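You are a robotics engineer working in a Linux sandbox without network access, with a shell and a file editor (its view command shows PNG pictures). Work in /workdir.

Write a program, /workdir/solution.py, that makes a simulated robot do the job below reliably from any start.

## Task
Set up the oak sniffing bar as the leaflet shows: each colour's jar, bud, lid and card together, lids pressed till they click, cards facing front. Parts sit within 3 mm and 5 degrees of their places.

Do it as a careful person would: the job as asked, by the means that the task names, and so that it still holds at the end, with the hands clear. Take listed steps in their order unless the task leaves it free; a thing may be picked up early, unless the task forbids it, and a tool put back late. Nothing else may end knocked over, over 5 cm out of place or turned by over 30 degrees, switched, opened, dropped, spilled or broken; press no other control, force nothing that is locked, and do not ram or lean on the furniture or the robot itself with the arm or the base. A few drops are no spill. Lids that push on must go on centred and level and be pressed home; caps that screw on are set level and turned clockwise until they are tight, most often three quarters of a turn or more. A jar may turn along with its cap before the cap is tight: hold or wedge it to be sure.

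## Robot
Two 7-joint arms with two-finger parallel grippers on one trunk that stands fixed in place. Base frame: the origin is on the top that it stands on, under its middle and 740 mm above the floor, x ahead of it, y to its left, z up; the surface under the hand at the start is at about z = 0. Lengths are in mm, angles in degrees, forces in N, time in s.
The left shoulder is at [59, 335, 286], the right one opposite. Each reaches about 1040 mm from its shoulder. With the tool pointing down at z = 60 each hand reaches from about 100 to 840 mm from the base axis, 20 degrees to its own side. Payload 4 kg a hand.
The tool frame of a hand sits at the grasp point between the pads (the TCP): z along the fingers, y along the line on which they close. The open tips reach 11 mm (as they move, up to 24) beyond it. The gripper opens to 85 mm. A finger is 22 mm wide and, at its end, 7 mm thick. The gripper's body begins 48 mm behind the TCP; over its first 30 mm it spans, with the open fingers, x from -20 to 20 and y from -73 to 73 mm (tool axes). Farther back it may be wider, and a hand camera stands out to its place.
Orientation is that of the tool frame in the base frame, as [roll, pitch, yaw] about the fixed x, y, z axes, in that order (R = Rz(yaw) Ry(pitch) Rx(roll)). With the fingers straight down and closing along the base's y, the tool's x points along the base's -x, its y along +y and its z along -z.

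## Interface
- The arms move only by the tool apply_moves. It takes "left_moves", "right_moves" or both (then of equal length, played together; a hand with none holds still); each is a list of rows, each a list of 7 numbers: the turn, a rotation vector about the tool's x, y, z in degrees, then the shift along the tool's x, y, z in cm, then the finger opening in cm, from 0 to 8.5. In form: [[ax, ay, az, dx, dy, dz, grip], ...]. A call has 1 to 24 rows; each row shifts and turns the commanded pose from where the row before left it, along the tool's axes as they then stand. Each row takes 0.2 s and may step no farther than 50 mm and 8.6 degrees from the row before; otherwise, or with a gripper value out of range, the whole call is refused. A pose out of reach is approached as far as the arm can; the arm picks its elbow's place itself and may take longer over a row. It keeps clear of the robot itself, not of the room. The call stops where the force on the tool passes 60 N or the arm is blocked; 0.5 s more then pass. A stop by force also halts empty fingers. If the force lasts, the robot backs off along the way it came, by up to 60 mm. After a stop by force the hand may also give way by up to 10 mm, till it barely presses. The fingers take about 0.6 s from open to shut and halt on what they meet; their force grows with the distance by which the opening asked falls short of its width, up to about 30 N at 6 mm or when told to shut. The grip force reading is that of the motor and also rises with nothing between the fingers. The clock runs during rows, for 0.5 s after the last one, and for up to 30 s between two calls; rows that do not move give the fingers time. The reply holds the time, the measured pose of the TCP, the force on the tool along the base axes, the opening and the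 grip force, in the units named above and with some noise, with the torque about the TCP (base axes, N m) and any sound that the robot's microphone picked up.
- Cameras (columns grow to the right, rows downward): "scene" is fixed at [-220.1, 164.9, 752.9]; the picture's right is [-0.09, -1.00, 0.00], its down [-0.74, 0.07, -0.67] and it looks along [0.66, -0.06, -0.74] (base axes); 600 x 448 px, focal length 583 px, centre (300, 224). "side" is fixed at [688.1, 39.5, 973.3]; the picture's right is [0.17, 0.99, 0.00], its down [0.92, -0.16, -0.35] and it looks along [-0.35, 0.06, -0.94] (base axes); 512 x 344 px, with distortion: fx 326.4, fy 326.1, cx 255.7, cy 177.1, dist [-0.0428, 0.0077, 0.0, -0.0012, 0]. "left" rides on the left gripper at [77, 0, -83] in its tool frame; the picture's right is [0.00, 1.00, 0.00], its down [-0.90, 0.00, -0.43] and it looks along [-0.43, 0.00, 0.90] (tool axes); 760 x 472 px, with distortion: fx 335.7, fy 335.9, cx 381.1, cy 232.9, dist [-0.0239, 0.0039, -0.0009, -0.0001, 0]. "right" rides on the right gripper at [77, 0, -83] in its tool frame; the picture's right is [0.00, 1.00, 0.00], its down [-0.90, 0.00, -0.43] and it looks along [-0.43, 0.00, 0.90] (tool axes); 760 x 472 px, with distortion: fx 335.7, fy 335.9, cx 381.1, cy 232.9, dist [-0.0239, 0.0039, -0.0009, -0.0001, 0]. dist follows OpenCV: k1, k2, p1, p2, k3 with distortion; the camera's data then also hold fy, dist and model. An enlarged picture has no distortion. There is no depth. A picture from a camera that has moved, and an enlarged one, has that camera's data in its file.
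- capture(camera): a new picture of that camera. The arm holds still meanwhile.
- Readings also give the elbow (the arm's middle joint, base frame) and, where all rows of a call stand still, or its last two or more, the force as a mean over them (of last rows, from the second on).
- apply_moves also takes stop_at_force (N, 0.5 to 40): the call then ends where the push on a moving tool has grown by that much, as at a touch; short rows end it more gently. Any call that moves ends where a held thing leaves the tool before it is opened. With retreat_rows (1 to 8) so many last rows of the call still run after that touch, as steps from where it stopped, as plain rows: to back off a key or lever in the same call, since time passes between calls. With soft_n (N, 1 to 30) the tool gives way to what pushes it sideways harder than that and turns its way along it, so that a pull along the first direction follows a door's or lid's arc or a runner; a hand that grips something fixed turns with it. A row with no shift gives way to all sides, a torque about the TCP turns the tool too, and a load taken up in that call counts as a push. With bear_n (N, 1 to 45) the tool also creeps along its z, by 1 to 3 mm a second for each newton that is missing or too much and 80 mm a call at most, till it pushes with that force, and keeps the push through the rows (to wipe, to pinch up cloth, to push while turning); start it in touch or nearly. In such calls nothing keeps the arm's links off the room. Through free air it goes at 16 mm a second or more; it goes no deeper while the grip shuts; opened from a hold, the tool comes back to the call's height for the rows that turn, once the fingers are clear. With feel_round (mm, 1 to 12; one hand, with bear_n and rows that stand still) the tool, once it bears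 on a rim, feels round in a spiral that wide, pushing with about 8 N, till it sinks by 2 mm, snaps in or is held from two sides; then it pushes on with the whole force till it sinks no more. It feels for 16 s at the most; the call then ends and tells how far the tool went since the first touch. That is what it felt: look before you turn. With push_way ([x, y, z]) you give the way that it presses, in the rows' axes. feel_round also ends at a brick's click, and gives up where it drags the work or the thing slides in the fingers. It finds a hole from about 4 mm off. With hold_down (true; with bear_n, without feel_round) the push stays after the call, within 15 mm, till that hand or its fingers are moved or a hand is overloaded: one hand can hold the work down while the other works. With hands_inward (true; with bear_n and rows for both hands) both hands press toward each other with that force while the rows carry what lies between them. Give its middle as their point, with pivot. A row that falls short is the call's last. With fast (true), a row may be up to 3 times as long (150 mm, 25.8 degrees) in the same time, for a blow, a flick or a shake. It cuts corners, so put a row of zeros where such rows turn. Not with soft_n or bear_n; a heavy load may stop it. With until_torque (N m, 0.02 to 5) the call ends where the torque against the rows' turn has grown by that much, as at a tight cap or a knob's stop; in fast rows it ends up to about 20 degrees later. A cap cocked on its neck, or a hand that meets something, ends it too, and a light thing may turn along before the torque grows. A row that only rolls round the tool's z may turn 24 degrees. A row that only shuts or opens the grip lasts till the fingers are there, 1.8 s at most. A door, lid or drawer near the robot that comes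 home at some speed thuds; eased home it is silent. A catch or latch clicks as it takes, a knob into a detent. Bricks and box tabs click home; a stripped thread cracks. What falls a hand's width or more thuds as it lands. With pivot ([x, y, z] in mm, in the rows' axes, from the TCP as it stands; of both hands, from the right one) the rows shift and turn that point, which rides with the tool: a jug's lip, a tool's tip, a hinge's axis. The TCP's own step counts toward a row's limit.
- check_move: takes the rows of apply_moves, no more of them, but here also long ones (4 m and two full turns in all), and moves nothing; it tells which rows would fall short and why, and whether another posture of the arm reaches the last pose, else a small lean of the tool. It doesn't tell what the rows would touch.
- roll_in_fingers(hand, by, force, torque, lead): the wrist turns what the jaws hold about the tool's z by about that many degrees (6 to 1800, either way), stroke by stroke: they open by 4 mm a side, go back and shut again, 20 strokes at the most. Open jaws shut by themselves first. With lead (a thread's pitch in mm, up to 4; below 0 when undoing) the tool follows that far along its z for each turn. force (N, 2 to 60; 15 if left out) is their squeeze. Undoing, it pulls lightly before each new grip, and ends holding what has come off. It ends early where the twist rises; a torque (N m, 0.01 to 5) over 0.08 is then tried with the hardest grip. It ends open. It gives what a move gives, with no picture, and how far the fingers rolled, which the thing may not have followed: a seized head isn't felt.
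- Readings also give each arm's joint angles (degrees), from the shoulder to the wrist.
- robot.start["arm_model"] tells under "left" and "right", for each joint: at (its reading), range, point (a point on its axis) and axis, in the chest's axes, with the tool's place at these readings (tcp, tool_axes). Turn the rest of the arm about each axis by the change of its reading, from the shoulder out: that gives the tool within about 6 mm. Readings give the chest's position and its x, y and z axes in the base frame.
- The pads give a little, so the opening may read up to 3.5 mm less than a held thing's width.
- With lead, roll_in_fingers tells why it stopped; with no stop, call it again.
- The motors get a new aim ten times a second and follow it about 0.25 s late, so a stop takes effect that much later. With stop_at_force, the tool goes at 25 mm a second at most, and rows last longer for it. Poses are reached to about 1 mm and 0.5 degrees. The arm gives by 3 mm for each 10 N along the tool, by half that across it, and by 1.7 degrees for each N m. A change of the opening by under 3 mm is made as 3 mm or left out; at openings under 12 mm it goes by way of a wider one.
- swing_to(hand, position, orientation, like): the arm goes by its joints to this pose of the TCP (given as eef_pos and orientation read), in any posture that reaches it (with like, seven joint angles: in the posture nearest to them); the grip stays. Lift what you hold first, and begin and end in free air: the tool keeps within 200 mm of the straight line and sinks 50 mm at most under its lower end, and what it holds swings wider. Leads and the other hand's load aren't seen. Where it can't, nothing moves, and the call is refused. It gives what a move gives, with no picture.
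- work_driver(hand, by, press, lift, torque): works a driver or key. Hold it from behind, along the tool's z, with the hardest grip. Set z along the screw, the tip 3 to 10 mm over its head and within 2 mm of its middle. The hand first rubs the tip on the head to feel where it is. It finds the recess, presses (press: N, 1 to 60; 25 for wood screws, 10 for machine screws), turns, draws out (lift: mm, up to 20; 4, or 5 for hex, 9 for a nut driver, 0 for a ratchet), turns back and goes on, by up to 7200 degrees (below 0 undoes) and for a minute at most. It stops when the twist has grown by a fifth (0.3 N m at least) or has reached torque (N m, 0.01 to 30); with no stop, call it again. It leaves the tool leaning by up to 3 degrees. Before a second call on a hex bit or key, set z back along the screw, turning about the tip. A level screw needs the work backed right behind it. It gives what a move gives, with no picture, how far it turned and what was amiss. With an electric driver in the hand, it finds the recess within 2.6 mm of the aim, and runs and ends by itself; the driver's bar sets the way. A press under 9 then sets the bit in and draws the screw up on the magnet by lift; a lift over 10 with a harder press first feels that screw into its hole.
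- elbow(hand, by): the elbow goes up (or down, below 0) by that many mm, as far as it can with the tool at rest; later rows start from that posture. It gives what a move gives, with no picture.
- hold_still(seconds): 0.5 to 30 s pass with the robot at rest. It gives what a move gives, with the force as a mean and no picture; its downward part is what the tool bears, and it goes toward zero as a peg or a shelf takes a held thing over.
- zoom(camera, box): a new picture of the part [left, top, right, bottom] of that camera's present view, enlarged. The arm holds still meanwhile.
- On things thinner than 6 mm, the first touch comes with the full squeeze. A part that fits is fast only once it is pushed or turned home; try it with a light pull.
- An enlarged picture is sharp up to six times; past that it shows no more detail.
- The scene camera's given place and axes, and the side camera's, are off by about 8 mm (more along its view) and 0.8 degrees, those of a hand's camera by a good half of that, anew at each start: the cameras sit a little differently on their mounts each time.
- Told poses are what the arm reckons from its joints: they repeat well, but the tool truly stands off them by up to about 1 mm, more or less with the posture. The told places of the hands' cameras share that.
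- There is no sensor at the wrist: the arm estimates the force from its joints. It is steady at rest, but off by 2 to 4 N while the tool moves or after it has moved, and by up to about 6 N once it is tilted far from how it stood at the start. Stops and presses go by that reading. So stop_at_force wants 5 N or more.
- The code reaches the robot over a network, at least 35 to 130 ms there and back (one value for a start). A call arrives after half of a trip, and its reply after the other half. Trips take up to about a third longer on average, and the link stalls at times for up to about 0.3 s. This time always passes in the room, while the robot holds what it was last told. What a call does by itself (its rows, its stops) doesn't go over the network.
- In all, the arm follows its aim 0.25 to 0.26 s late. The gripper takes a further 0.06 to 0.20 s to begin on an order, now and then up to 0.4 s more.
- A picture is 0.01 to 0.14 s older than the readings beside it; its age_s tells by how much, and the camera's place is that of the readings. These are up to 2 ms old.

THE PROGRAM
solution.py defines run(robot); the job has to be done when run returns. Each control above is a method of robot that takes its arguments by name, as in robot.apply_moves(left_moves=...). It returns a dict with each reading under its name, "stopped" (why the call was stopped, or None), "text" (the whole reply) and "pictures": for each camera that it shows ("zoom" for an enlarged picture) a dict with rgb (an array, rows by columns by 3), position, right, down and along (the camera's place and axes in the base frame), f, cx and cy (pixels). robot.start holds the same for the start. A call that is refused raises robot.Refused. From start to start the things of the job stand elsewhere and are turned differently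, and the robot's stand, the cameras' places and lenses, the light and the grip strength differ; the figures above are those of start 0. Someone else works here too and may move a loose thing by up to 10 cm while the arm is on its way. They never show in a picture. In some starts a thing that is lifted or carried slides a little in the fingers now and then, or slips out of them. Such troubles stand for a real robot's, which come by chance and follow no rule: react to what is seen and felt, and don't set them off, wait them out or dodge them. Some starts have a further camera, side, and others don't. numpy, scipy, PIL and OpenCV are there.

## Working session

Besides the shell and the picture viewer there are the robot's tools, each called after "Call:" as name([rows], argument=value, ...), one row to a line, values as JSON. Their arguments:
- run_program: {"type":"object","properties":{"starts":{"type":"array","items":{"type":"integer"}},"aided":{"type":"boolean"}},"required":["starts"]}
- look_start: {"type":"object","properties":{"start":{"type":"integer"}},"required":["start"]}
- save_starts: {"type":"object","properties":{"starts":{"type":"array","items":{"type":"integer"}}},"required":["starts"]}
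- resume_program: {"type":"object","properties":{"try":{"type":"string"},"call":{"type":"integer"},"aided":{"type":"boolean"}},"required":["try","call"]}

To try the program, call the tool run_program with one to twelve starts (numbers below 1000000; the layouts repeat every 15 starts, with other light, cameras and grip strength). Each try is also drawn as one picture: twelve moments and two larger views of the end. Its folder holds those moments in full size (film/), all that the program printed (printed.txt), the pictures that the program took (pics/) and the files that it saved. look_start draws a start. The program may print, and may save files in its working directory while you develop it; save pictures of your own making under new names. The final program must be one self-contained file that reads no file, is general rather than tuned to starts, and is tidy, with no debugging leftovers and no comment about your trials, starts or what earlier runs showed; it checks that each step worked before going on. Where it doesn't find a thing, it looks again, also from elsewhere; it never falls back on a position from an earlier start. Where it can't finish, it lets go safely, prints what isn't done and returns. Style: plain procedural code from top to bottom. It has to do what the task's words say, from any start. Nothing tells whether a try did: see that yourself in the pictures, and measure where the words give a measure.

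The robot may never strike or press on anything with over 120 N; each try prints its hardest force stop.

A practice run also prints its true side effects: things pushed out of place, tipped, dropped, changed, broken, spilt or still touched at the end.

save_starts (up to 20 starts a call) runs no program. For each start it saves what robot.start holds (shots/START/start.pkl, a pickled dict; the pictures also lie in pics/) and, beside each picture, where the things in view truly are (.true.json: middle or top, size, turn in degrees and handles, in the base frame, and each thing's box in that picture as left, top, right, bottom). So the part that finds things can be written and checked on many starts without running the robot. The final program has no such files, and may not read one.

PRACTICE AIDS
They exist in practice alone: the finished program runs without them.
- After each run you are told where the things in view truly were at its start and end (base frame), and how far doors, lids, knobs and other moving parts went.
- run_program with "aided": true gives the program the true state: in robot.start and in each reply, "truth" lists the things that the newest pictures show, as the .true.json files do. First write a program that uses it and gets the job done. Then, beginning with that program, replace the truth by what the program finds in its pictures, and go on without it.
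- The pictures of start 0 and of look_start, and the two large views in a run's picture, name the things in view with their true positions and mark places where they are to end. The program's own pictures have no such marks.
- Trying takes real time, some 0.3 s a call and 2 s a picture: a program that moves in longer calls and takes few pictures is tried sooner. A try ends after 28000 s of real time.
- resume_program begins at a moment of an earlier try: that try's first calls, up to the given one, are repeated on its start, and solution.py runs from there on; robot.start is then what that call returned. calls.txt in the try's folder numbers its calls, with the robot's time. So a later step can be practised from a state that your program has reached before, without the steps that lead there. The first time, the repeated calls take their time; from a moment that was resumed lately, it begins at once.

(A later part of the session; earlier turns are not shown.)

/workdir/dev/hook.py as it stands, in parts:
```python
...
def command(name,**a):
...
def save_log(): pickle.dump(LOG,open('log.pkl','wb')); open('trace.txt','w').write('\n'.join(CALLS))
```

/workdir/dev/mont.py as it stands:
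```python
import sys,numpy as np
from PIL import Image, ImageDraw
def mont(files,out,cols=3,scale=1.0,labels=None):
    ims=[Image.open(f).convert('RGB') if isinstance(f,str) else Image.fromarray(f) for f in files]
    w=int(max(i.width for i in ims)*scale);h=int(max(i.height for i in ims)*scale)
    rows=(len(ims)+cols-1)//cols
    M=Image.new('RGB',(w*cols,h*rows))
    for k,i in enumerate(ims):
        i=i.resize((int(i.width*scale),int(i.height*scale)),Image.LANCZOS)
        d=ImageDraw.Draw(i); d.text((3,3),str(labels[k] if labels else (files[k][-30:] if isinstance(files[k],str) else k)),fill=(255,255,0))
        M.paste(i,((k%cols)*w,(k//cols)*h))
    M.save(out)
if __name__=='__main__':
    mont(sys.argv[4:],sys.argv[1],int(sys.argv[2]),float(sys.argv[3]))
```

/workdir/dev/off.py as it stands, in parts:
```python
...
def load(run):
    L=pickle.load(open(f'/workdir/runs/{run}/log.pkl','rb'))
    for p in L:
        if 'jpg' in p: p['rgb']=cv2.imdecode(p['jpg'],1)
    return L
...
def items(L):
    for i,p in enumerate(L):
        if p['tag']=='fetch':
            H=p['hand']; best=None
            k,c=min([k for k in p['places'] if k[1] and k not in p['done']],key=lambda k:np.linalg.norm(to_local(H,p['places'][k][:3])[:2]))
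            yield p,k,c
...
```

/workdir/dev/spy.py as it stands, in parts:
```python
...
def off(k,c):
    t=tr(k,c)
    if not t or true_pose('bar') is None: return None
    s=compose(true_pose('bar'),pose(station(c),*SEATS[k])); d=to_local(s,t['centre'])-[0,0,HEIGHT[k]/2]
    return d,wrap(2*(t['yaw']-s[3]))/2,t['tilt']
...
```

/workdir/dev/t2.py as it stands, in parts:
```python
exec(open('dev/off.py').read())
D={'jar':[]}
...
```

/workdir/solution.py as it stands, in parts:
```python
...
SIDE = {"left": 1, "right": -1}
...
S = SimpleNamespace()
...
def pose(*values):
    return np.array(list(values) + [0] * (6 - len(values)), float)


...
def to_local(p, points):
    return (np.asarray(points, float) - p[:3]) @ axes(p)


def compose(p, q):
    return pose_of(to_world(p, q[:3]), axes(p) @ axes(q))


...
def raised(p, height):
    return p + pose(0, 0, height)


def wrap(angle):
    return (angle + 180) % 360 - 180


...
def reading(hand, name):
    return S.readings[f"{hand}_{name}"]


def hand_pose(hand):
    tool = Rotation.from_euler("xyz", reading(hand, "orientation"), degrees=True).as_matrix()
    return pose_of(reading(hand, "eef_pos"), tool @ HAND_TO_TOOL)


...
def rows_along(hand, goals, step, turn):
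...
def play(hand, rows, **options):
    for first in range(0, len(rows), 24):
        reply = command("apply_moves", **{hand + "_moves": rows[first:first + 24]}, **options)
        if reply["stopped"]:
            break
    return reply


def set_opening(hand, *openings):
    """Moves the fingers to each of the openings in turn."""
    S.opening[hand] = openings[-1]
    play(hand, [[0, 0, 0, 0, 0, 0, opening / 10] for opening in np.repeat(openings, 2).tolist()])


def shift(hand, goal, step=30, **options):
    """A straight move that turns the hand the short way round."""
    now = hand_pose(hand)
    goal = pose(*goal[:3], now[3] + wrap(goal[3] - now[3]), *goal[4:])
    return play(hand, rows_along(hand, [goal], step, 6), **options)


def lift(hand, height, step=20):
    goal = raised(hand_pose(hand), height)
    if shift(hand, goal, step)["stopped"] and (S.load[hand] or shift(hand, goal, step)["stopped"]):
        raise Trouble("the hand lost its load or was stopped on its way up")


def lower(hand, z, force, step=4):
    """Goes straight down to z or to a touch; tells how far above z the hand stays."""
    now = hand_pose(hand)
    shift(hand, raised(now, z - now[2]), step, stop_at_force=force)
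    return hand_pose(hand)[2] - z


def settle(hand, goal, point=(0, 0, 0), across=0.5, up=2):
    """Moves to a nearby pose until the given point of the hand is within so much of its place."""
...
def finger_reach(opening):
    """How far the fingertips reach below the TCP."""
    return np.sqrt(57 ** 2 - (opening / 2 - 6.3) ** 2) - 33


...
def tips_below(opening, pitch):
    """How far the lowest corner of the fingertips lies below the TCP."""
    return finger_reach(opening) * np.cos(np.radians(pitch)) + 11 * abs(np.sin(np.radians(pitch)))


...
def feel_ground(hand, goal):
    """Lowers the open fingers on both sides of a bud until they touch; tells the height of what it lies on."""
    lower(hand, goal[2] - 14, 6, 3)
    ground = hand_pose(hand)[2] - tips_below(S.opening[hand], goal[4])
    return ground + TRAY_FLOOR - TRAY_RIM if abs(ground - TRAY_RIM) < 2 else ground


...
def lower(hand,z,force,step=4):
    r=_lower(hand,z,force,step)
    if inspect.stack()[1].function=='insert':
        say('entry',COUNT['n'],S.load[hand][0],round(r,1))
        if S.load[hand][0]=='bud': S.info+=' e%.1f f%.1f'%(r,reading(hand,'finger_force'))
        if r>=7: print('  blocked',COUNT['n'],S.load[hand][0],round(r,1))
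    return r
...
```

Call:
run_program(starts=[0,3,7,12], aided=true)

```text
start 0: the program ran to its end; ended at 1070 s after 780 calls; force stops 0; side effects: none; picture: runs/057_start0/film.png
truly, at the start (base frame, mm): oak jar bar middle [427.0, 78.0, 14.0], turned -153.0 degrees; green sniffing jar middle [426.0, 439.0, 26.0], turned -171.0 degrees; green bud middle [125.0, 28.0, 14.0], turned -36.0 degrees; green name card middle [247.0, -126.0, 63.0], turned -124.0 degrees; orange sniffing jar middle [540.0, 270.0, 26.0], turned -126.0 degrees; orange bud middle [167.0, 114.0, 14.0], turned -22.0 degrees; orange name card middle [279.0, -147.0, 63.0], turned -124.0 degrees; purple sniffing jar middle [398.0, 336.0, 26.0], turned -161.0 degrees; purple bud middle [146.0, 71.0, 14.0], turned -8.0 degrees; purple name card middle [216.0, -105.0, 63.0], turned -124.0 degrees; green lens lid middle [660.0, 173.0, 8.0], turned -133.0 degrees; orange lens lid middle [514.0, 365.0, 8.0], turned -129.0 degrees; purple lens lid middle [743.0, 212.0, 8.0], turned -165.0 degrees; leaflet middle [572.0, -139.0, 133.0], turned -139.0 degrees; card holder middle [246.0, -125.0, 13.0], turned -124.0 degrees; sample tray middle [146.0, 71.0, 4.0], turned -116.0 degrees
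truly, at the end (base frame, mm): oak jar bar middle [427.0, 78.0, 14.0], turned -153.0 degrees; green sniffing jar middle [509.0, 128.0, 41.0], turned -174.0 degrees; green bud middle [506.0, 123.0, 45.0], turned 120.0 degrees; green name card middle [531.0, 82.0, 73.0], turned -153.0 degrees; orange sniffing jar middle [424.0, 84.0, 41.0], turned 36.0 degrees; orange bud middle [424.0, 84.0, 45.0], turned 28.0 degrees; orange name card middle [446.0, 39.0, 73.0], turned -154.0 degrees; purple sniffing jar middle [338.0, 41.0, 41.0], turned -104.0 degrees; purple bud middle [338.0, 41.0, 45.0], turned 27.0 degrees; purple name card middle [360.0, -4.0, 73.0], turned -154.0 degrees; green lens lid middle [660.0, 173.0, 8.0], turned -133.0 degrees; orange lens lid middle [424.0, 84.0, 69.0], turned -132.0 degrees; purple lens lid middle [338.0, 41.0, 69.0], turned 102.0 degrees
  survey jar purple [  3.   9.   0. 161.]
  unwind 166 insert left
bud g -1,1,60 y-1 t0 g4.1 a13.2 f1.7 p0 e0.2 f2.1 NOT SEEN
TROUBLE 222 set_up bud green it is not seen in its jar
  heard 225 thud
TROUBLE 267 set_up bud green no view shows the bud
TROUBLE 312 set_up bud green no view shows the bud
bud o -1,0,0 y1 t0 g4.2 a12.9 f1.6 p-9 e0.3 f0.8 
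bud p 0,1,0 y0 t0 g4.1 a12.8 f1.8 p0 e-0.9 f0.9 
TROUBLE 405 set_up bud green the arm fell short of its goal
TROUBLE 449 set_up bud green no view shows the bud
TROUBLE 495 set_up bud green no view shows the bud
  CARD? card purple stand 725 False lean 1.30 yaw 0.1 n 63 0,1,0 y0 t1
  CARD? card purple stand 731 False lean 1.21 yaw 0.0 n 63 0,1,0 y0 t1
  CARD? card purple stand 737 False lean 3.32 yaw -2.9 n 82 0,1,0 y-1 t1
  CARD? card purple stand 761 False lean 2.95 yaw -2.7 n 82 1,1,0 y0 t1
  CARD? card purple stand 767 False lean 3.12 yaw -3.3 n 79 1,1,0 y-1 t1
TROUBLE 768 set_up card purple it does not stay upright
Not done: the green bud (last trouble: it does not stay upright)
Not done: the green lid (last trouble: it does not stay upright)
g- g- g- g- g1.0 o- o- o1.0 p- p- p- p- p- p- p- p- p- p- p- p- p- p- p- G0.9 O1.0 P1.4
780 1069.9

start 3: the program ran to its end; ended at 760 s after 572 calls; force stops 0; side effects: none; picture: runs/057_start3/film.png
truly, at the start (base frame, mm): oak jar bar middle [302.0, -53.0, 14.0], turned -64.0 degrees; green sniffing jar middle [-6.0, 116.0, 26.0], turned -29.0 degrees; green bud middle [336.0, -415.0, 14.0], turned 14.0 degrees; green name card middle [528.0, -175.0, 63.0], turned -9.0 degrees; orange sniffing jar middle [136.0, 130.0, 26.0], turned -39.0 degrees; orange bud middle [297.0, -327.0, 14.0], turned 28.0 degrees; orange name card middle [534.0, -138.0, 63.0], turned -9.0 degrees; purple sniffing jar middle [93.0, -53.0, 26.0], turned -45.0 degrees; purple bud middle [316.0, -371.0, 14.0], turned 42.0 degrees; purple name card middle [522.0, -213.0, 63.0], turned -9.0 degrees; green lens lid middle [297.0, 169.0, 8.0], turned -51.0 degrees; orange lens lid middle [53.0, 188.0, 8.0],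 turned -53.0 degrees; purple lens lid middle [150.0, 260.0, 8.0], turned -56.0 degrees; leaflet middle [509.0, 195.0, 133.0], turned -49.0 degrees; card holder middle [528.0, -177.0, 13.0], turned -9.0 degrees; sample tray middle [316.0, -371.0, 4.0], turned -66.0 degrees
truly, at the end (base frame, mm): oak jar bar middle [302.0, -53.0, 14.0], turned -64.0 degrees; green sniffing jar middle [253.0, 29.0, 41.0], turned -47.0 degrees; green bud middle [253.0, 30.0, 45.0], turned 117.0 degrees; green name card middle [299.0, 52.0, 73.0], turned -64.0 degrees; orange sniffing jar middle [295.0, -57.0, 41.0], turned -145.0 degrees; orange bud middle [295.0, -58.0, 45.0], turned 119.0 degrees; orange name card middle [341.0, -35.0, 73.0], turned -63.0 degrees; purple sniffing jar middle [339.0, -143.0, 41.0], turned -167.0 degrees; purple bud middle [338.0, -142.0, 45.0], turned 117.0 degrees; purple name card middle [384.0, -121.0, 73.0], turned -63.0 degrees; green lens lid middle [253.0, 29.0, 69.0], turned -130.0 degrees; orange lens lid middle [295.0, -57.0, 69.0], turned 124.0 degrees; purple lens lid middle [339.0, -143.0, 69.0], turned -120.0 degrees
bud g -0,0,0 y1 t0 g4.0 a12.9 f1.3 p0 e0.9 f1.2 
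bud o 1,1,0 y3 t0 g4.2 a12.9 f1.2 p-9 e-0.2 f1.1 
bud p -0,1,0 y1 t0 g3.9 a12.9 f1.2 p0 e0.6 f1.0 
g- g1.4 o- o- o- o- o- o- o- o- o- o- o- o- o1.2 p- p- p- p1.1 G2.0 O1.3 P1.1
572 759.6

start 7: the program ran to its end; ended at 957 s after 725 calls; force stops 0; side effects: none; picture: runs/057_start7/film.png
truly, at the start (base frame, mm): oak jar bar middle [442.0, 55.0, 14.0], turned -76.0 degrees; green sniffing jar middle [206.0, 356.0, 26.0], turned -114.0 degrees; green bud middle [259.0, -323.0, 14.0], turned -6.0 degrees; green name card middle [500.0, -216.0, 63.0], turned -76.0 degrees; orange sniffing jar middle [403.0, 293.0, 26.0], turned -96.0 degrees; orange bud middle [252.0, -228.0, 14.0], turned 8.0 degrees; orange name card middle [537.0, -207.0, 63.0], turned -76.0 degrees; purple sniffing jar middle [292.0, 244.0, 26.0], turned -84.0 degrees; purple bud middle [255.0, -275.0, 14.0], turned 22.0 degrees; purple name card middle [463.0, -225.0, 63.0], turned -76.0 degrees; green lens lid middle [491.0, 287.0, 8.0], turned -85.0 degrees; orange lens lid middle [348.0, 370.0, 8.0], turned -76.0 degrees; purple lens lid middle [552.0, 377.0, 8.0], turned -113.0 degrees; leaflet middle [695.0, 92.0, 133.0], turned -87.0 degrees; card holder middle [499.0, -216.0, 13.0], turned -76.0 degrees; sample tray middle [255.0, -276.0, 4.0], turned -86.0 degrees
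truly, at the end (base frame, mm): oak jar bar middle [442.0, 55.0, 14.0], turned -76.0 degrees; green sniffing jar middle [411.0, 146.0, 41.0], turned -162.0 degrees; green bud middle [410.0, 145.0, 45.0], turned 107.0 degrees; green name card middle [459.0, 158.0, 73.0], turned -76.0 degrees; orange sniffing jar middle [434.0, 53.0, 41.0], turned -126.0 degrees; orange bud middle [434.0, 52.0, 45.0], turned 102.0 degrees; orange name card middle [484.0, 65.0, 73.0], turned -76.0 degrees; purple sniffing jar middle [458.0, -40.0, 41.0], turned -130.0 degrees; purple bud middle [460.0, -38.0, 45.0], turned -49.0 degrees; purple name card middle [507.0, -28.0, 73.0], turned -76.0 degrees; green lens lid middle [411.0, 146.0, 69.0], turned 63.0 degrees; orange lens lid middle [434.0, 53.0, 69.0], turned -107.0 degrees; purple lens lid middle [552.0, 377.0, 8.0], turned -113.0 degrees; stock carton middle [400.0, -670.0, 45.0], turned -93.0 degrees
bud g -1,1,0 y1 t0 g4.1 a13.2 f1.5 p-10 e0.3 f1.3 
bud o 0,-0,0 y-2 t0 g4.1 a12.8 f1.2 p-10 e-1.1 f0.5 
bud p 0,1,60 y1 t0 g4.2 a13.2 f1.6 p-9 e-0.6 f1.1 NOT SEEN
TROUBLE 279 set_up bud purple it is not seen in its jar
  heard 282 thud
TROUBLE 324 set_up bud purple no view shows the bud
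TROUBLE 367 set_up bud purple no view shows the bud
TROUBLE 413 set_up bud purple no view shows the bud
TROUBLE 457 set_up bud purple no view shows the bud
TROUBLE 503 set_up bud purple no view shows the bud
Not done: the purple bud (last trouble: no view shows the bud)
Not done: the purple lid (last trouble: no view shows the bud)
g- g- g- g- g-0.0 o- o1.1 p- p1.3 G0.0 O1.2 P1.3
725 956.7

start 12: the program ran to its end; ended at 1222 s after 917 calls; force stops 0; side effects: none; picture: runs/057_start12/film.png
truly, at the start (base frame, mm): oak jar bar middle [361.0, -114.0, 14.0], turned -36.0 degrees; green sniffing jar middle [79.0, -85.0, 26.0], turned -8.0 degrees; green bud middle [543.0, -400.0, 14.0], turned 29.0 degrees; green name card middle [594.0, -282.0, 63.0], turned -48.0 degrees; orange sniffing jar middle [185.0, 56.0, 26.0], turned -37.0 degrees; orange bud middle [483.0, -325.0, 14.0], turned 43.0 degrees; orange name card middle [623.0, -257.0, 63.0], turned -48.0 degrees; purple sniffing jar middle [154.0, -33.0, 26.0], turned -39.0 degrees; purple bud middle [513.0, -362.0, 14.0], turned 57.0 degrees; purple name card middle [566.0, -307.0, 63.0], turned -48.0 degrees; green lens lid middle [265.0, 129.0, 8.0], turned -40.0 degrees; orange lens lid middle [66.0, 112.0, 8.0], turned -43.0 degrees; purple lens lid middle [134.0, 160.0, 8.0], turned -63.0 degrees; leaflet middle [588.0, 43.0, 133.0], turned -55.0 degrees; sample tray middle [513.0, -363.0, 4.0], turned -51.0 degrees; card holder middle [594.0, -283.0, 13.0], turned -48.0 degrees
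truly, at the end (base frame, mm): oak jar bar middle [361.0, -114.0, 14.0], turned -36.0 degrees; green sniffing jar middle [279.0, -64.0, 41.0], turned 144.0 degrees; green bud middle [280.0, -64.0, 45.0], turned -39.0 degrees; green name card middle [310.0, -22.0, 73.0], turned -36.0 degrees; orange sniffing jar middle [356.0, -120.0, 41.0], turned 120.0 degrees; orange bud middle [357.0, -121.0, 45.0], turned -37.0 degrees; orange name card middle [386.0, -78.0, 73.0], turned -36.0 degrees; purple sniffing jar middle [434.0, -176.0, 41.0], turned 105.0 degrees; purple bud middle [435.0, -177.0, 45.0], turned 147.0 degrees; purple name card middle [464.0, -136.0, 73.0], turned -36.0 degrees; green lens lid middle [279.0, -64.0, 69.0], turned -32.0 degrees; orange lens lid middle [356.0, -120.0, 69.0], turned -34.0 degrees; purple lens lid middle [134.0, 160.0, 8.0], turned -63.0 degrees
  survey jar purple [  6. -12.   0.  39.]
  MOVED 92 green sniffing jar by 84 z26 t0
TROUBLE 92 set_up jar green it is not where it was
bud g 2,0,1 y-3 t0 g3.9 a13.1 f1.3 p-10 e0.6 f1.0 
bud o 0,1,1 y-1 t0 g4.0 a12.9 f1.2 p10 e1.0 f1.0 
bud p -1,0,60 y5 t0 g4.0 a13.6 f1.7 p-10 e0.4 f1.4 NOT SEEN
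TROUBLE 291 set_up bud purple it is not seen in its jar
  heard 294 thud
TROUBLE 336 set_up bud purple no view shows the bud
TROUBLE 380 set_up bud purple no view shows the bud
TROUBLE 425 set_up bud purple no view shows the bud
TROUBLE 469 set_up bud purple no view shows the bud
TROUBLE 515 set_up bud purple no view shows the bud
  unwind 556 insert left
  CARD? card green stand 642 False lean 2.26 yaw 3.6 n 82 -0,0,0 y0 t0
  CARD? card green stand 648 False lean 2.17 yaw 2.0 n 91 -1,1,0 y0 t1
  CARD? card green stand 666 False lean -1.86 yaw -0.4 n 62 0,-2,0 y0 t2
  CARD? card green stand 690 False lean 2.11 yaw 1.9 n 89 -0,2,0 y0 t1
TROUBLE 721 set_up card green it does not stay upright
  CARD? card orange stand 752 False lean 2.26 yaw 3.2 n 87 0,0,0 y0 t0
  CARD? card orange stand 794 False lean 2.08 yaw 3.5 n 86 0,0,0 y0 t0
TROUBLE 831 set_up card orange it does not stay upright
Not done: the purple bud (last trouble: it does not stay upright)
Not done: the purple lid (last trouble: it does not stay upright)
g- g- g- g- g- g- g- g- g- g- g- g- g- g- g- o- o- o- o- o- o- o- o- o- o- o- o- o- o- o- p- p- p- p2.4 G- g- g2.1 O- o2.3 P1.2 G1.1
917 1221.6
```

```bash
cd /workdir && for r in 057_start0 057_start7 057_start12 057_start3; do echo $r; grep -B1 -A1 "set_opening<put" runs/$r/trace.txt | awk '{print}' | grep -A1 -B1 "ask 1[0-9]\.[0-9] " | grep -v "^--" | sed 's/ q\[.*\]//; s/<set_up.*<attempt//' | cut -c1-170 | head -9; done
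```

```text
057_start0
219 shift<lower<lower<insert l [ 510.1  128.2   76.2 -153.1   -0.2    0.1] gap 13.2/2.1 ask 13.2 F[-0.3, -1.2, 2.1]   
220 set_opening<put l [ 509.9  128.7   75.7 -153.6   -0.4    0.4] gap 11.2/2.4 ask 13.9 F[0.2, -1.3, 0.1]   
221 shift<lift<put<set_up l [ 510.   128.7  135.8 -153.6   -0.3    0.4] gap 11.2/2.7 ask 13.9 F[1.1, -2.1, 1.5]   
352 shift<lower<lower<insert l [ 426.8   86.4   77.4 -153.1  -10.    -0.3] gap 13.2/0.8 ask 12.9 F[-0.1, -0.8, 2.5]   
353 set_opening<put l [ 427.3   86.3   77.6 -153.1  -10.    -0.3] gap 13.7/0.0 ask 13.6 F[-0.2, -0.9, 1.1]   
354 shift<lift<put<set_up l [ 427.6   86.5  137.4 -153.1   -9.9   -0.1] gap 13.7/0.1 ask 13.6 F[0.4, -1.3, 1.5]   
392 shift<lower<lower<insert l [ 338.5   41.    76.  -153.1   -0.5   -0.1] gap 12.9/0.9 ask 12.8 F[-0.6, -1.4, 4.3]   
393 set_opening<put l [ 338.5   41.    76.3 -153.1   -0.5   -0.1] gap 13.7/0.0 ask 13.4 F[1.8, -0.2, 3.4]   
394 shift<lift<put<set_up l [ 338.    41.1  136.2 -153.1   -0.4   -0.1] gap 13.7/0.1 ask 13.4 F[0.0, -1.9, 2.2]   
057_start7
194 shift<lower<lower<insert r [410.8 149.2  77.7 -76.3 -10.3   0.3] gap 13.2/1.3 ask 13.2 F[0.8, 0.3, 1.1]   
195 set_opening<put r [410.7 149.2  77.8 -76.3 -10.3   0.3] gap 13.6/0.1 ask 13.9 F[1.0, 0.5, 1.0]   
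196 shift<lift<put<set_up r [410.9 148.8 137.4 -76.3 -10.2   0.3] gap 13.6/0.1 ask 13.9 F[-0.3, -0.9, -1.1]   
235 shift<lower<lower<insert r [433.4  54.9  76.6 -76.4  -9.9  -0. ] gap 13.2/0.5 ask 12.8 F[0.3, -0.8, 0.1]   
236 set_opening<put r [433.5  55.   76.8 -76.4  -9.9  -0. ] gap 13.6/0.0 ask 13.4 F[2.5, -0.1, -0.2]   
237 shift<lift<put<set_up r [433.6  55.5 137.9 -76.4  -9.8  -0. ] gap 13.6/0.0 ask 13.4 F[0.4, 0.4, -0.9]   
276 shift<lower<lower<insert r [456.6 -37.4  76.8 -76.   -9.6   0.3] gap 13.2/1.1 ask 13.2 F[-2.0, -0.9, 1.5]   
277 set_opening<put r [456.6 -37.4  77.5 -76.   -9.7   0.3] gap 10.8/0.7 ask 13.9 F[-1.7, -0.7, 2.3]   
278 shift<lift<put<set_up r [456.7 -37.3 137.5 -76.   -9.6   0.3] gap 10.8/0.9 ask 13.9 F[-0.2, -0.9, 0.2]   
057_start12
214 shift<lower<lower<insert r [281.8 -66.7  77.8 143.9 -10.3  -0.4] gap 13.2/1.0 ask 13.1 F[-1.8, -0.9, 1.6]   
215 set_opening<put r [281.8 -66.6  78.1 143.9 -10.3  -0.4] gap 14.0/0.1 ask 13.8 F[-1.7, -0.9, 1.6]   
216 shift<lift<put<set_up r [281.9 -66.4 137.6 143.9 -10.3  -0.4] gap 14.0/0.1 ask 13.8 F[0.9, -1.6, -0.9]   
254 shift<lower<lower<insert r [ 353.8 -117.6   78.7  143.5   10.1   -0.1] gap 12.8/1.0 ask 12.9 F[-0.7, -0.5, 1.7]   
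255 set_opening<put r [ 353.7 -117.8   78.7  143.5   10.1   -0.1] gap 13.5/0.1 ask 13.6 F[-0.7, -0.5, 1.7]   
256 shift<lift<put<set_up r [ 353.4 -118.3  138.9  143.5   10.1   -0.2] gap 13.5/0.0 ask 13.6 F[-0.8, 0.4, -1.0]   
288 shift<lower<lower<insert r [ 435.7 -178.7   77.4  143.9  -10.3   -0.1] gap 14.0/1.4 ask 13.6 F[0.9, -1.8, 1.3]   
289 set_opening<put r [ 436.4 -177.9   77.9  143.9  -10.3   -0.2] gap 10.8/1.9 ask 14.3 F[0.9, -2.2, 1.8]   
290 shift<lift<put<set_up r [ 435.9 -178.1  137.7  143.9  -10.3   -0.2] gap 10.8/1.4 ask 14.3 F[-1.3, -1.4, 0.4]   
057_start3
188 shift<lower<lower<insert r [252.3  29.9  77.3 -63.5   0.    0.3] gap 12.7/1.2 ask 12.9 F[0.6, -1.1, -0.8]   
189 set_opening<put r [252.4  29.7  77.3 -63.5   0.    0.3] gap 12.0/0.0 ask 13.6 F[0.6, -1.0, -0.7]   
190 shift<lift<put<set_up r [253.   29.6 137.4 -63.5   0.    0.3] gap 12.0/0.0 ask 13.6 F[0.7, 0.6, -1.0]   
224 shift<lower<lower<insert r [293.9 -52.4  76.8 -63.7  -9.7  -0.2] gap 12.7/1.1 ask 12.9 F[0.3, -1.2, -0.2]   
225 set_opening<put r [293.8 -52.8  77.  -63.7  -9.8  -0.2] gap 12.0/0.2 ask 13.6 F[0.4, -1.0, 0.1]   
226 shift<lift<put<set_up r [293.4 -53.3 137.1 -63.8  -9.7  -0.2] gap 12.0/0.1 ask 13.6 F[-0.2, -0.7, -0.1]   
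269 shift<lower<lower<insert r [ 338.3 -143.2   77.4  -63.3   -0.2    0.1] gap 12.7/1.0 ask 12.9 F[1.1, 0.2, -1.4]   
270 set_opening<put r [ 338.3 -143.3   77.3  -63.3   -0.2    0.1] gap 12.0/0.1 ask 13.6 F[1.0, 0.2, -1.5]   
271 shift<lift<put<set_up r [ 338.4 -143.3  137.8  -63.3   -0.2    0.2] gap 12.0/0.2 ask 13.6 F[1.1, -0.3, -0.6]   
```

```bash
cd /workdir && grep "^card" runs/057_start12/said.txt | head -24; grep "^card orange" runs/057_start3/said.txt | head -14; grep -n "stand" runs/057_start12/trace.txt | head -14 | sed 's/ q\[.*\]//' | cut -c1-170
```

```text
card green stand 636 False lean 4.68 yaw -0.2 n 115 0,5,-0 y0 t5
card green stand 642 False lean 2.26 yaw 3.6 n 82 -0,0,0 y0 t0
card green stand 648 False lean 2.17 yaw 2.0 n 91 -1,1,0 y0 t1
card green stand 654 False lean 4.77 yaw -0.2 n 119 -1,5,-0 y0 t5
card green stand 660 False lean 4.75 yaw -0.2 n 113 -1,5,-0 y0 t5
card green stand 666 False lean -1.86 yaw -0.4 n 62 0,-2,0 y0 t2
card green stand 672 False lean 4.69 yaw -0.2 n 113 0,5,-0 y0 t5
card green stand 678 False lean 4.71 yaw -0.2 n 114 0,5,-0 y0 t5
card green stand 684 False lean 4.69 yaw -0.1 n 117 0,5,-0 y0 t5
card green stand 690 False lean 2.11 yaw 1.9 n 89 -0,2,0 y0 t1
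card green stand 696 False lean 4.66 yaw -0.2 n 113 0,5,-0 y0 t5
card green stand 702 False lean 4.70 yaw -0.2 n 116 0,5,-0 y0 t5
card green stand 708 False lean 4.68 yaw -0.1 n 116 -1,5,-0 y0 t5
card green stand 714 False lean 4.66 yaw -0.2 n 118 -1,5,-0 y0 t5
card green stand 720 False lean 4.68 yaw -0.1 n 117 -1,5,-0 y0 t5
card orange stand 746 False lean 4.71 yaw -0.2 n 124 0,4,-0 y0 t5
card orange stand 752 False lean 2.26 yaw 3.2 n 87 0,0,0 y0 t0
card orange stand 758 False lean 4.70 yaw -0.2 n 120 0,4,-0 y0 t5
card orange stand 764 False lean 4.73 yaw -0.2 n 123 -0,5,-0 y0 t5
card orange stand 770 False lean 4.82 yaw -0.2 n 125 -0,5,-0 y0 t5
card orange stand 776 False lean 4.79 yaw -0.1 n 124 -0,5,-0 y0 t5
card orange stand 782 False lean -4.69 yaw 0.1 n 60 1,-4,-0 y0 t5
card orange stand 788 False lean -4.64 yaw 0.1 n 60 0,-3,-0 y0 t5
card orange stand 794 False lean 2.08 yaw 3.5 n 86 0,0,0 y0 t0
card orange stand 437 False lean 0.86 yaw -0.7 n 59 -0,-4,-0 y0 t5
card orange stand 443 False lean 0.72 yaw -0.8 n 54 -0,-4,-0 y0 t5
card orange stand 449 False lean 4.67 yaw -0.2 n 124 0,5,-0 y0 t5
card orange stand 455 False lean 4.62 yaw -0.2 n 124 0,5,-0 y0 t5
card orange stand 461 False lean 4.62 yaw -0.2 n 126 0,5,-0 y0 t5
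card orange stand 467 False lean 4.62 yaw -0.2 n 125 0,5,-0 y0 t5
card orange stand 473 False lean 4.64 yaw -0.2 n 125 0,5,-0 y0 t5
card orange stand 479 False lean 4.65 yaw -0.2 n 124 0,5,-0 y0 t5
card orange stand 485 False lean 4.62 yaw -0.2 n 124 0,5,-0 y0 t5
card orange stand 491 False lean 0.58 yaw -1.1 n 57 1,-4,-0 y0 t5
card orange stand 497 False lean 4.61 yaw -0.2 n 123 -1,4,-0 y0 t5
card orange stand 503 False lean 4.60 yaw -0.1 n 122 0,5,-0 y0 t5
card orange stand 509 True lean 1.21 yaw -0.1 n 125 1,1,0 y1 t1
card orange straighten 566 True lean 1.32 yaw 0.4 n 138 1,1,0 y1 t1
632:632 set_opening<stand<put<set_up r [309.7 -23.3 125.8 143.9   0.4   0.1] gap 2.8/20.7 ask 0.0 F[-2.0, -2.1, 7.4]   
633:633 shift<stand<put<set_up r [309.3 -22.6 126.6 143.8   0.9   0.8] gap 2.8/20.6 ask 0.0 F[-1.2, -1.9, 0.5]   
634:634 shift<stand<put<set_up r [310.  -22.2 125.9 143.7   0.5   1.2] gap 2.8/20.8 ask 0.0 F[-1.3, -1.2, 1.3]   
635:635 set_opening<stand<put<set_up r [309.9 -22.  126.  143.8   0.3   1.2] gap 30.0/0.0 ask 30.0 F[-0.8, -1.3, 1.6]   
636:636 look<stand<put<set_up r [309.9 -22.  126.  143.8   0.3   1.2] gap 30.0/0.0 ask 30.0 F[-0.8, -1.3, 1.6]   
637:637 shift<stand<put<set_up r [308.4 -23.8 125.7 143.8   0.8   0.2] gap 30.0/0.0 ask 30.0 F[0.1, -0.5, 1.2]   
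638:638 set_opening<stand<put<set_up r [308.8 -23.9 125.8 143.7   0.8   0.1] gap 2.8/20.8 ask 0.0 F[0.3, -0.8, 0.9]   
639:639 shift<stand<put<set_up r [310.3 -22.2 129.2 143.7   0.4   0.9] gap 2.8/20.8 ask 0.0 F[-0.6, -0.5, -0.1]   
640:640 shift<stand<put<set_up r [310.  -22.3 126.1 144.    0.6   1.1] gap 2.8/21.1 ask 0.0 F[0.8, -0.5, 0.6]   
641:641 set_opening<stand<put<set_up r [309.9 -22.4 126.  144.    0.6   1.1] gap 30.0/0.0 ask 30.0 F[0.2, -0.5, -0.6]   
642:642 look<stand<put<set_up r [309.9 -22.4 126.  144.    0.6   1.1] gap 30.0/0.0 ask 30.0 F[0.2, -0.5, -0.6]   
643:643 shift<stand<put<set_up r [308.3 -24.3 126.1 144.    0.5   0.1] gap 30.0/0.0 ask 30.0 F[0.3, -0.3, -0.8]   
644:644 set_opening<stand<put<set_up r [308.4 -24.1 126.2 144.    0.5  -0. ] gap 2.8/21.0 ask 0.0 F[0.6, 0.2, -0.7]   
645:645 shift<stand<put<set_up r [310.  -22.2 128.1 143.9   0.6   1.3] gap 2.8/20.7 ask 0.0 F[0.1, -1.7, -1.7]   
```

```bash
cd /workdir && cat > dev/x5.py <<'EOF'

def run(robot):
    S.robot,S.readings,S.clicks=robot,robot.start,0
    S.load=dict.fromkeys(SIDE); S.places={}; S.done=set(); S.mount=dict.fromkeys(SIDE,pose())
    S.active=h=min(SIDE,key=lambda h:reading(h,'finger_gap')); S.opening={h:13.2}
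    def T(tag):
        command('capture',camera=h); H=hand_pose(h)
        near=[t for t in TRUE.values() if np.hypot(*(H[:2]-t['centre'][:2]))<25 and 'bar' not in t['name']]
        print(tag,H.round(1),reading(h,'finger_gap'),reading(h,'finger_force'),reading(h,'ft_force'),[(t['centre'],t['yaw'],t['tilt']) for t in near])
    T('start'); set_opening(h,16.4); T('open'); command('hold_still',seconds=1); T('wait')
    for z in (2,4,12): lift(h,z,2); T(z)
EOF
cat dev/p[1-4]*.py dev/hook.py dev/x5.py > solution.py
```

```text
(no output)
```

Call:
resume_program(try="057_start7", call=276, aided=true)

```text
start 7: the program ran to its end; ended at 390 s after 11 calls; force stops 0; side effects: sb jar purple is still touched; picture: runs/058_start7/film.png
truly, at the start (base frame, mm): oak jar bar middle [442.0, 55.0, 14.0], turned -76.0 degrees; green sniffing jar middle [206.0, 356.0, 26.0], turned -114.0 degrees; green bud middle [259.0, -323.0, 14.0], turned -6.0 degrees; green name card middle [500.0, -216.0, 63.0], turned -76.0 degrees; orange sniffing jar middle [403.0, 293.0, 26.0], turned -96.0 degrees; orange bud middle [252.0, -228.0, 14.0], turned 8.0 degrees; orange name card middle [537.0, -207.0, 63.0], turned -76.0 degrees; purple sniffing jar middle [292.0, 244.0, 26.0], turned -84.0 degrees; purple bud middle [255.0, -275.0, 14.0], turned 22.0 degrees; purple name card middle [463.0, -225.0, 63.0], turned -76.0 degrees; green lens lid middle [491.0, 287.0, 8.0], turned -85.0 degrees; orange lens lid middle [348.0, 370.0, 8.0], turned -76.0 degrees; purple lens lid middle [552.0, 377.0, 8.0], turned -113.0 degrees; leaflet middle [695.0, 92.0, 133.0], turned -87.0 degrees; card holder middle [499.0, -216.0, 13.0], turned -76.0 degrees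; sample tray middle [255.0, -276.0, 4.0], turned -86.0 degrees
truly, at the end (base frame, mm): oak jar bar middle [442.0, 55.0, 14.0], turned -76.0 degrees; green sniffing jar middle [411.0, 147.0, 41.0], turned -162.0 degrees; green bud middle [412.0, 147.0, 45.0], turned 105.0 degrees; green name card middle [500.0, -216.0, 63.0], turned -76.0 degrees; orange sniffing jar middle [434.0, 54.0, 41.0], turned -126.0 degrees; orange bud middle [434.0, 53.0, 45.0], turned 102.0 degrees; orange name card middle [537.0, -207.0, 63.0], turned -76.0 degrees; purple sniffing jar middle [458.0, -40.0, 59.0], turned -129.0 degrees; purple bud middle [458.0, -39.0, 63.0], turned 105.0 degrees; purple name card middle [463.0, -225.0, 63.0], turned -76.0 degrees; green lens lid middle [491.0, 287.0, 8.0], turned -85.0 degrees; orange lens lid middle [348.0, 370.0, 8.0], turned -76.0 degrees; purple lens lid middle [552.0, 377.0, 8.0], turned -113.0 degrees; card holder middle [499.0, -216.0, 13.0], turned -76.0 degrees; leaflet middle [695.0, 92.0, 133.0], turned -87.0 degrees; sample tray middle [255.0, -275.0, 4.0], turned -86.0 degrees
start [456.8 -37.3  76.7 -76.   -9.6   0.3] 13.2 0.9 [-2.0, -0.9, 1.5] [([458.0, -40.0, 41.0], -129.0, 0), ([458.0, -40.0, 47.0], 105.0, 1)]
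open [456.8 -37.4  76.9 -76.   -9.7   0.3] 15.2 0.0 [-2.1, -1.1, 1.8] [([458.0, -40.0, 41.0], -129.0, 0), ([458.0, -40.0, 45.0], 105.0, 0)]
wait [456.8 -37.3  76.9 -76.   -9.6   0.3] 15.2 0.1 [-1.8, -1.2, 1.9] [([458.0, -40.0, 41.0], -129.0, 0), ([458.0, -40.0, 45.0], 105.0, 0)]
2 [456.5 -37.6  78.6 -76.   -9.6   0.3] 15.6 0.1 [-0.9, -0.5, 0.7] [([458.0, -40.0, 43.0], -129.0, 0), ([458.0, -40.0, 46.0], 105.0, 0)]
4 [457.  -37.4  83.1 -76.   -9.6   0.3] 15.2 0.0 [0.9, -1.5, -0.6] [([458.0, -40.0, 47.0], -129.0, 1), ([458.0, -40.0, 51.0], 105.0, 1)]
12 [457.3 -37.3  95.1 -76.   -9.6   0.3] 15.2 0.0 [-0.1, 0.2, -0.6] [([458.0, -40.0, 59.0], -129.0, 0), ([458.0, -39.0, 63.0], 105.0, 0)]
```

Call:
resume_program(try="057_start0", call=219, aided=true)

```text
start 0: the program ran to its end; ended at 308 s after 11 calls; force stops 0; side effects: sb jar green is still touched; picture: runs/059_start0/film.png
truly, at the start (base frame, mm): oak jar bar middle [427.0, 78.0, 14.0], turned -153.0 degrees; green sniffing jar middle [426.0, 439.0, 26.0], turned -171.0 degrees; green bud middle [125.0, 28.0, 14.0], turned -36.0 degrees; green name card middle [247.0, -126.0, 63.0], turned -124.0 degrees; orange sniffing jar middle [540.0, 270.0, 26.0], turned -126.0 degrees; orange bud middle [167.0, 114.0, 14.0], turned -22.0 degrees; orange name card middle [279.0, -147.0, 63.0], turned -124.0 degrees; purple sniffing jar middle [398.0, 336.0, 26.0], turned -161.0 degrees; purple bud middle [146.0, 71.0, 14.0], turned -8.0 degrees; purple name card middle [216.0, -105.0, 63.0], turned -124.0 degrees; green lens lid middle [660.0, 173.0, 8.0], turned -133.0 degrees; orange lens lid middle [514.0, 365.0, 8.0], turned -129.0 degrees; purple lens lid middle [743.0, 212.0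, 8.0], turned -165.0 degrees; leaflet middle [572.0, -139.0, 133.0], turned -139.0 degrees; card holder middle [246.0, -125.0, 13.0], turned -124.0 degrees; sample tray middle [146.0, 71.0, 4.0], turned -116.0 degrees
truly, at the end (base frame, mm): oak jar bar middle [427.0, 78.0, 14.0], turned -153.0 degrees; green sniffing jar middle [510.0, 128.0, 59.0], turned -174.0 degrees; green bud middle [510.0, 128.0, 63.0], turned 27.0 degrees; green name card middle [247.0, -126.0, 63.0], turned -124.0 degrees; orange sniffing jar middle [423.0, 85.0, 41.0], turned 36.0 degrees; orange bud middle [167.0, 114.0, 14.0], turned -22.0 degrees; orange name card middle [279.0, -147.0, 63.0], turned -124.0 degrees; purple sniffing jar middle [338.0, 41.0, 41.0], turned -104.0 degrees; purple bud middle [146.0, 71.0, 14.0], turned -8.0 degrees; purple name card middle [216.0, -105.0, 63.0], turned -124.0 degrees; green lens lid middle [660.0, 173.0, 8.0], turned -133.0 degrees; orange lens lid middle [514.0, 365.0, 8.0], turned -129.0 degrees; purple lens lid middle [743.0, 212.0, 8.0], turned -165.0 degrees; leaflet middle [572.0, -139.0, 133.0], turned -139.0 degrees; card holder middle [246.0, -125.0, 13.0], turned -124.0 degrees; sample tray middle [146.0, 71.0, 4.0], turned -116.0 degrees
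start [ 510.3  128.4   76.1 -153.1   -0.2    0.1] 13.2 1.1 [-0.3, -1.2, 2.1] [([510.0, 128.0, 41.0], -174.0, 0), ([510.0, 128.0, 46.0], 27.0, 0)]
open [ 510.   128.1   75.6 -153.6   -0.4    0.4] 15.1 0.1 [-0.3, -1.1, 0.8] [([509.0, 128.0, 41.0], -174.0, 0), ([510.0, 127.0, 45.0], 27.0, 0)]
wait [ 510.   128.1   75.6 -153.6   -0.4    0.4] 15.1 0.1 [-0.2, -1.0, 0.8] [([509.0, 128.0, 41.0], -174.0, 0), ([510.0, 127.0, 45.0], 27.0, 0)]
2 [ 510.6  128.    77.6 -153.6   -0.4    0.4] 15.1 0.0 [0.1, -1.7, 1.1] [([510.0, 128.0, 43.0], -174.0, 0), ([511.0, 127.0, 47.0], 27.0, 0)]
4 [ 510.   128.2   82.4 -153.6   -0.3    0.4] 15.1 0.1 [0.6, -1.0, 0.6] [([510.0, 128.0, 48.0], -174.0, 0), ([510.0, 128.0, 52.0], 27.0, 0)]
12 [ 509.8  128.3   93.3 -153.6   -0.4    0.4] 15.1 0.1 [1.1, -1.3, 0.1] [([510.0, 128.0, 59.0], -174.0, 0), ([510.0, 128.0, 63.0], 27.0, 0)]
```

```bash
cd /workdir && cat > dev/x2.py <<'EOF'

def run(robot):
    S.robot,S.readings,S.clicks=robot,robot.start,0
    S.opening={'right':34,'left':85}; S.load=dict.fromkeys(SIDE); S.places={}; S.done=set(); S.active=h='right'; S.mount=dict.fromkeys(SIDE,pose())
    def T():
        for t in robot.capture(camera=h)['truth']:
            if t['name']=='purple bud': return pose(*t['centre'],t['yaw']),t['tilt']
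    H=hand_pose(h); out={}
    shift(h,raised(H,22)); t2,a2=T(); home=t2.copy()
    for i in range(24):
        hh=[16.6,17.1,17.6][i%3]; pitch=[0,-10][i//3%2]
        goal=compose(pose(*t2[:2],10,t2[3]+180*round(wrap(H[3]-t2[3])/180),pitch),pose(0,0,finger_reach(21)))
        set_opening(h,31); settle(h,raised(goal,20),across=.4); g=feel_ground(h,goal); G=hand_pose(h)
        shift(h,raised(G,4.5),4); set_opening(h,28,24.8,27.2,24,27.2,23.2,26.4,22.4,26)
        G[2]=g+hh-abs(G[4])/12+tips_below(13,G[4]); settle(h,G,across=1,up=.3)
        for a in np.arange(13.5,9,-.125):
            set_opening(h,a+3.2,a); f=reading(h,'finger_force')
            if f>1.15: break
        gap=reading(h,'finger_gap'); lift(h,12); t1,a1=T()
        if t1[2]<20: out.setdefault(hh,[]).append('a%.1f f%.1f MISS'%(a,f)); t2=t1; continue
        P=raised(G,14); play(h,rows_along(h,[raised(P,40),P+pose(0,0,40,30),raised(P,40),P,P],40,8)); t1,a1=T(); f2=reading(h,'finger_force')
        lower(h,G[2]+2.5,6,3); set_opening(h,a+3.2); g2=reading(h,'finger_gap'); lift(h,15); t2,a2=T(); d=to_local(t1,t2[:3])
        out.setdefault(hh,[]).append('a%.1f/%.1f/%.1f f%.1f,%.1f z%d t%d d%.0f,%.0f,y%d'%(a,gap,g2,f,f2,t1[2]-28,a1,d[0],d[1],wrap(2*(t2[3]-t1[3]))/2))
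    for k,v in out.items(): print(k,'\n  '.join(v))
    save_log()
EOF
cat dev/p[1-4]*.py dev/hook.py dev/x2.py > solution.py
```

```text
(no output)
```

Call:
resume_program(try="031_start3", call=205, aided=true)

```text
start 3: the program ran to its end; ended at 1371 s after 794 calls; force stops 0; side effects: none; picture: runs/060_start3/film.png
truly, at the start (base frame, mm): oak jar bar middle [302.0, -53.0, 14.0], turned -64.0 degrees; green sniffing jar middle [-6.0, 116.0, 26.0], turned -29.0 degrees; green bud middle [336.0, -415.0, 14.0], turned 14.0 degrees; green name card middle [528.0, -175.0, 63.0], turned -9.0 degrees; orange sniffing jar middle [136.0, 130.0, 26.0], turned -39.0 degrees; orange bud middle [297.0, -327.0, 14.0], turned 28.0 degrees; orange name card middle [534.0, -138.0, 63.0], turned -9.0 degrees; purple sniffing jar middle [93.0, -53.0, 26.0], turned -45.0 degrees; purple bud middle [316.0, -371.0, 14.0], turned 42.0 degrees; purple name card middle [522.0, -213.0, 63.0], turned -9.0 degrees; green lens lid middle [297.0, 169.0, 8.0], turned -51.0 degrees; orange lens lid middle [53.0, 188.0, 8.0], turned -53.0 degrees; purple lens lid middle [150.0, 260.0, 8.0], turned -56.0 degrees; leaflet middle [509.0, 195.0, 133.0], turned -49.0 degrees; card holder middle [528.0, -177.0, 13.0], turned -9.0 degrees; sample tray middle [316.0, -371.0, 4.0], turned -66.0 degrees
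truly, at the end (base frame, mm): oak jar bar middle [302.0, -53.0, 14.0], turned -64.0 degrees; green sniffing jar middle [252.0, 29.0, 41.0], turned -62.0 degrees; green bud middle [252.0, 29.0, 45.0], turned 117.0 degrees; green name card middle [528.0, -175.0, 63.0], turned -9.0 degrees; orange sniffing jar middle [295.0, -56.0, 41.0], turned -102.0 degrees; orange bud middle [299.0, -56.0, 45.0], turned 115.0 degrees; orange name card middle [534.0, -138.0, 63.0], turned -9.0 degrees; purple sniffing jar middle [338.0, -142.0, 41.0], turned -108.0 degrees; purple bud middle [310.0, -385.0, 14.0], turned 47.0 degrees; purple name card middle [522.0, -213.0, 63.0], turned -9.0 degrees; green lens lid middle [297.0, 169.0, 8.0], turned -51.0 degrees; orange lens lid middle [53.0, 188.0, 8.0], turned -53.0 degrees; purple lens lid middle [150.0, 260.0, 8.0], turned -56.0 degrees; sample tray middle [313.0, -371.0, 4.0], turned -66.0 degrees; card holder middle [528.0, -177.0, 13.0], turned -9.0 degrees
16.6 a12.1/12.0/14.8 f1.4,1.1 z0 t0 d-1,1,y0
  a12.5/12.7/15.5 f1.6,1.0 z0 t1 d1,1,y-6
  a12.2/12.5/15.3 f1.5,1.4 z-1 t0 d-1,-0,y0
  a10.8/10.8/13.6 f1.3,1.0 z0 t1 d1,1,y-4
  a11.8/12.0/14.8 f2.2,1.7 z0 t0 d-1,-1,y0
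  a12.0/12.5/15.3 f1.7,0.6 z0 t0 d-3,-0,y-1
  a12.0/12.0/14.8 f1.7,1.6 z0 t1 d0,-1,y2
  a12.1/12.0/14.8 f1.3,0.9 z0 t0 d0,0,y-1
17.1 a11.2/11.2/14.0 f1.6,1.4 z0 t1 d-1,1,y0
  a12.1/12.0/14.8 f2.3,0.7 z0 t0 d0,0,y-1
  a12.0/12.5/15.3 f1.9,1.5 z1 t0 d-2,-1,y0
  a10.8/10.8/13.6 f2.2,1.6 z-1 t0 d1,0,y0
  a12.4/12.5/15.3 f1.2,0.5 z0 t0 d0,0,y0
  a11.4/11.6/14.4 f1.3,0.7 z0 t0 d3,-1,y1
  a11.1/11.6/14.4 f2.3,1.7 z0 t0 d0,0,y1
  a11.9/12.0/14.8 f1.2,1.4 z1 t1 d1,-1,y7
17.6 a11.0/11.2/14.0 f2.0,1.3 z1 t0 d0,0,y2
  a10.8/10.8/13.6 f2.0,1.6 z0 t0 d1,-2,y0
  a11.0/10.8/13.6 f1.4,1.3 z0 t0 d-1,-0,y0
  a11.0/11.2/14.0 f1.8,0.8 z0 t0 d-1,-1,y0
  a11.2/11.2/14.0 f1.3,0.4 z0 t0 d1,-1,y-2
  a11.4/11.2/15.3 f1.2,0.3 z0 t0 d-1,1,y0
  a10.8/10.8/13.6 f1.2,0.6 z0 t0 d0,-1,y0
  a11.0/10.8/13.6 f1.6,1.7 z0 t0 d2,1,y-5
```

```bash
cd /workdir && cat > /tmp/a.py <<'EOF'
exec(open('dev/off.py').read())
ims=[]
for run,ns in (('057_start12',(642,648,666,690,752)),('057_start0',(725,737,761)),('057_start3',(437,509))):
    L=load(run)
    for p in L:
        if p['n'] in ns:
            im=cv2.resize(p['rgb'][130:420,335:425],None,fx=2,fy=2,interpolation=cv2.INTER_CUBIC)
            cv2.putText(im,str(p['n']),(2,12),0,.45,(255,0,0),1); ims.append(im)
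cv2.imwrite('/tmp/o.png',np.hstack(ims)[...,::-1])
EOF
python /tmp/a.py
```

```text
(no output)
```

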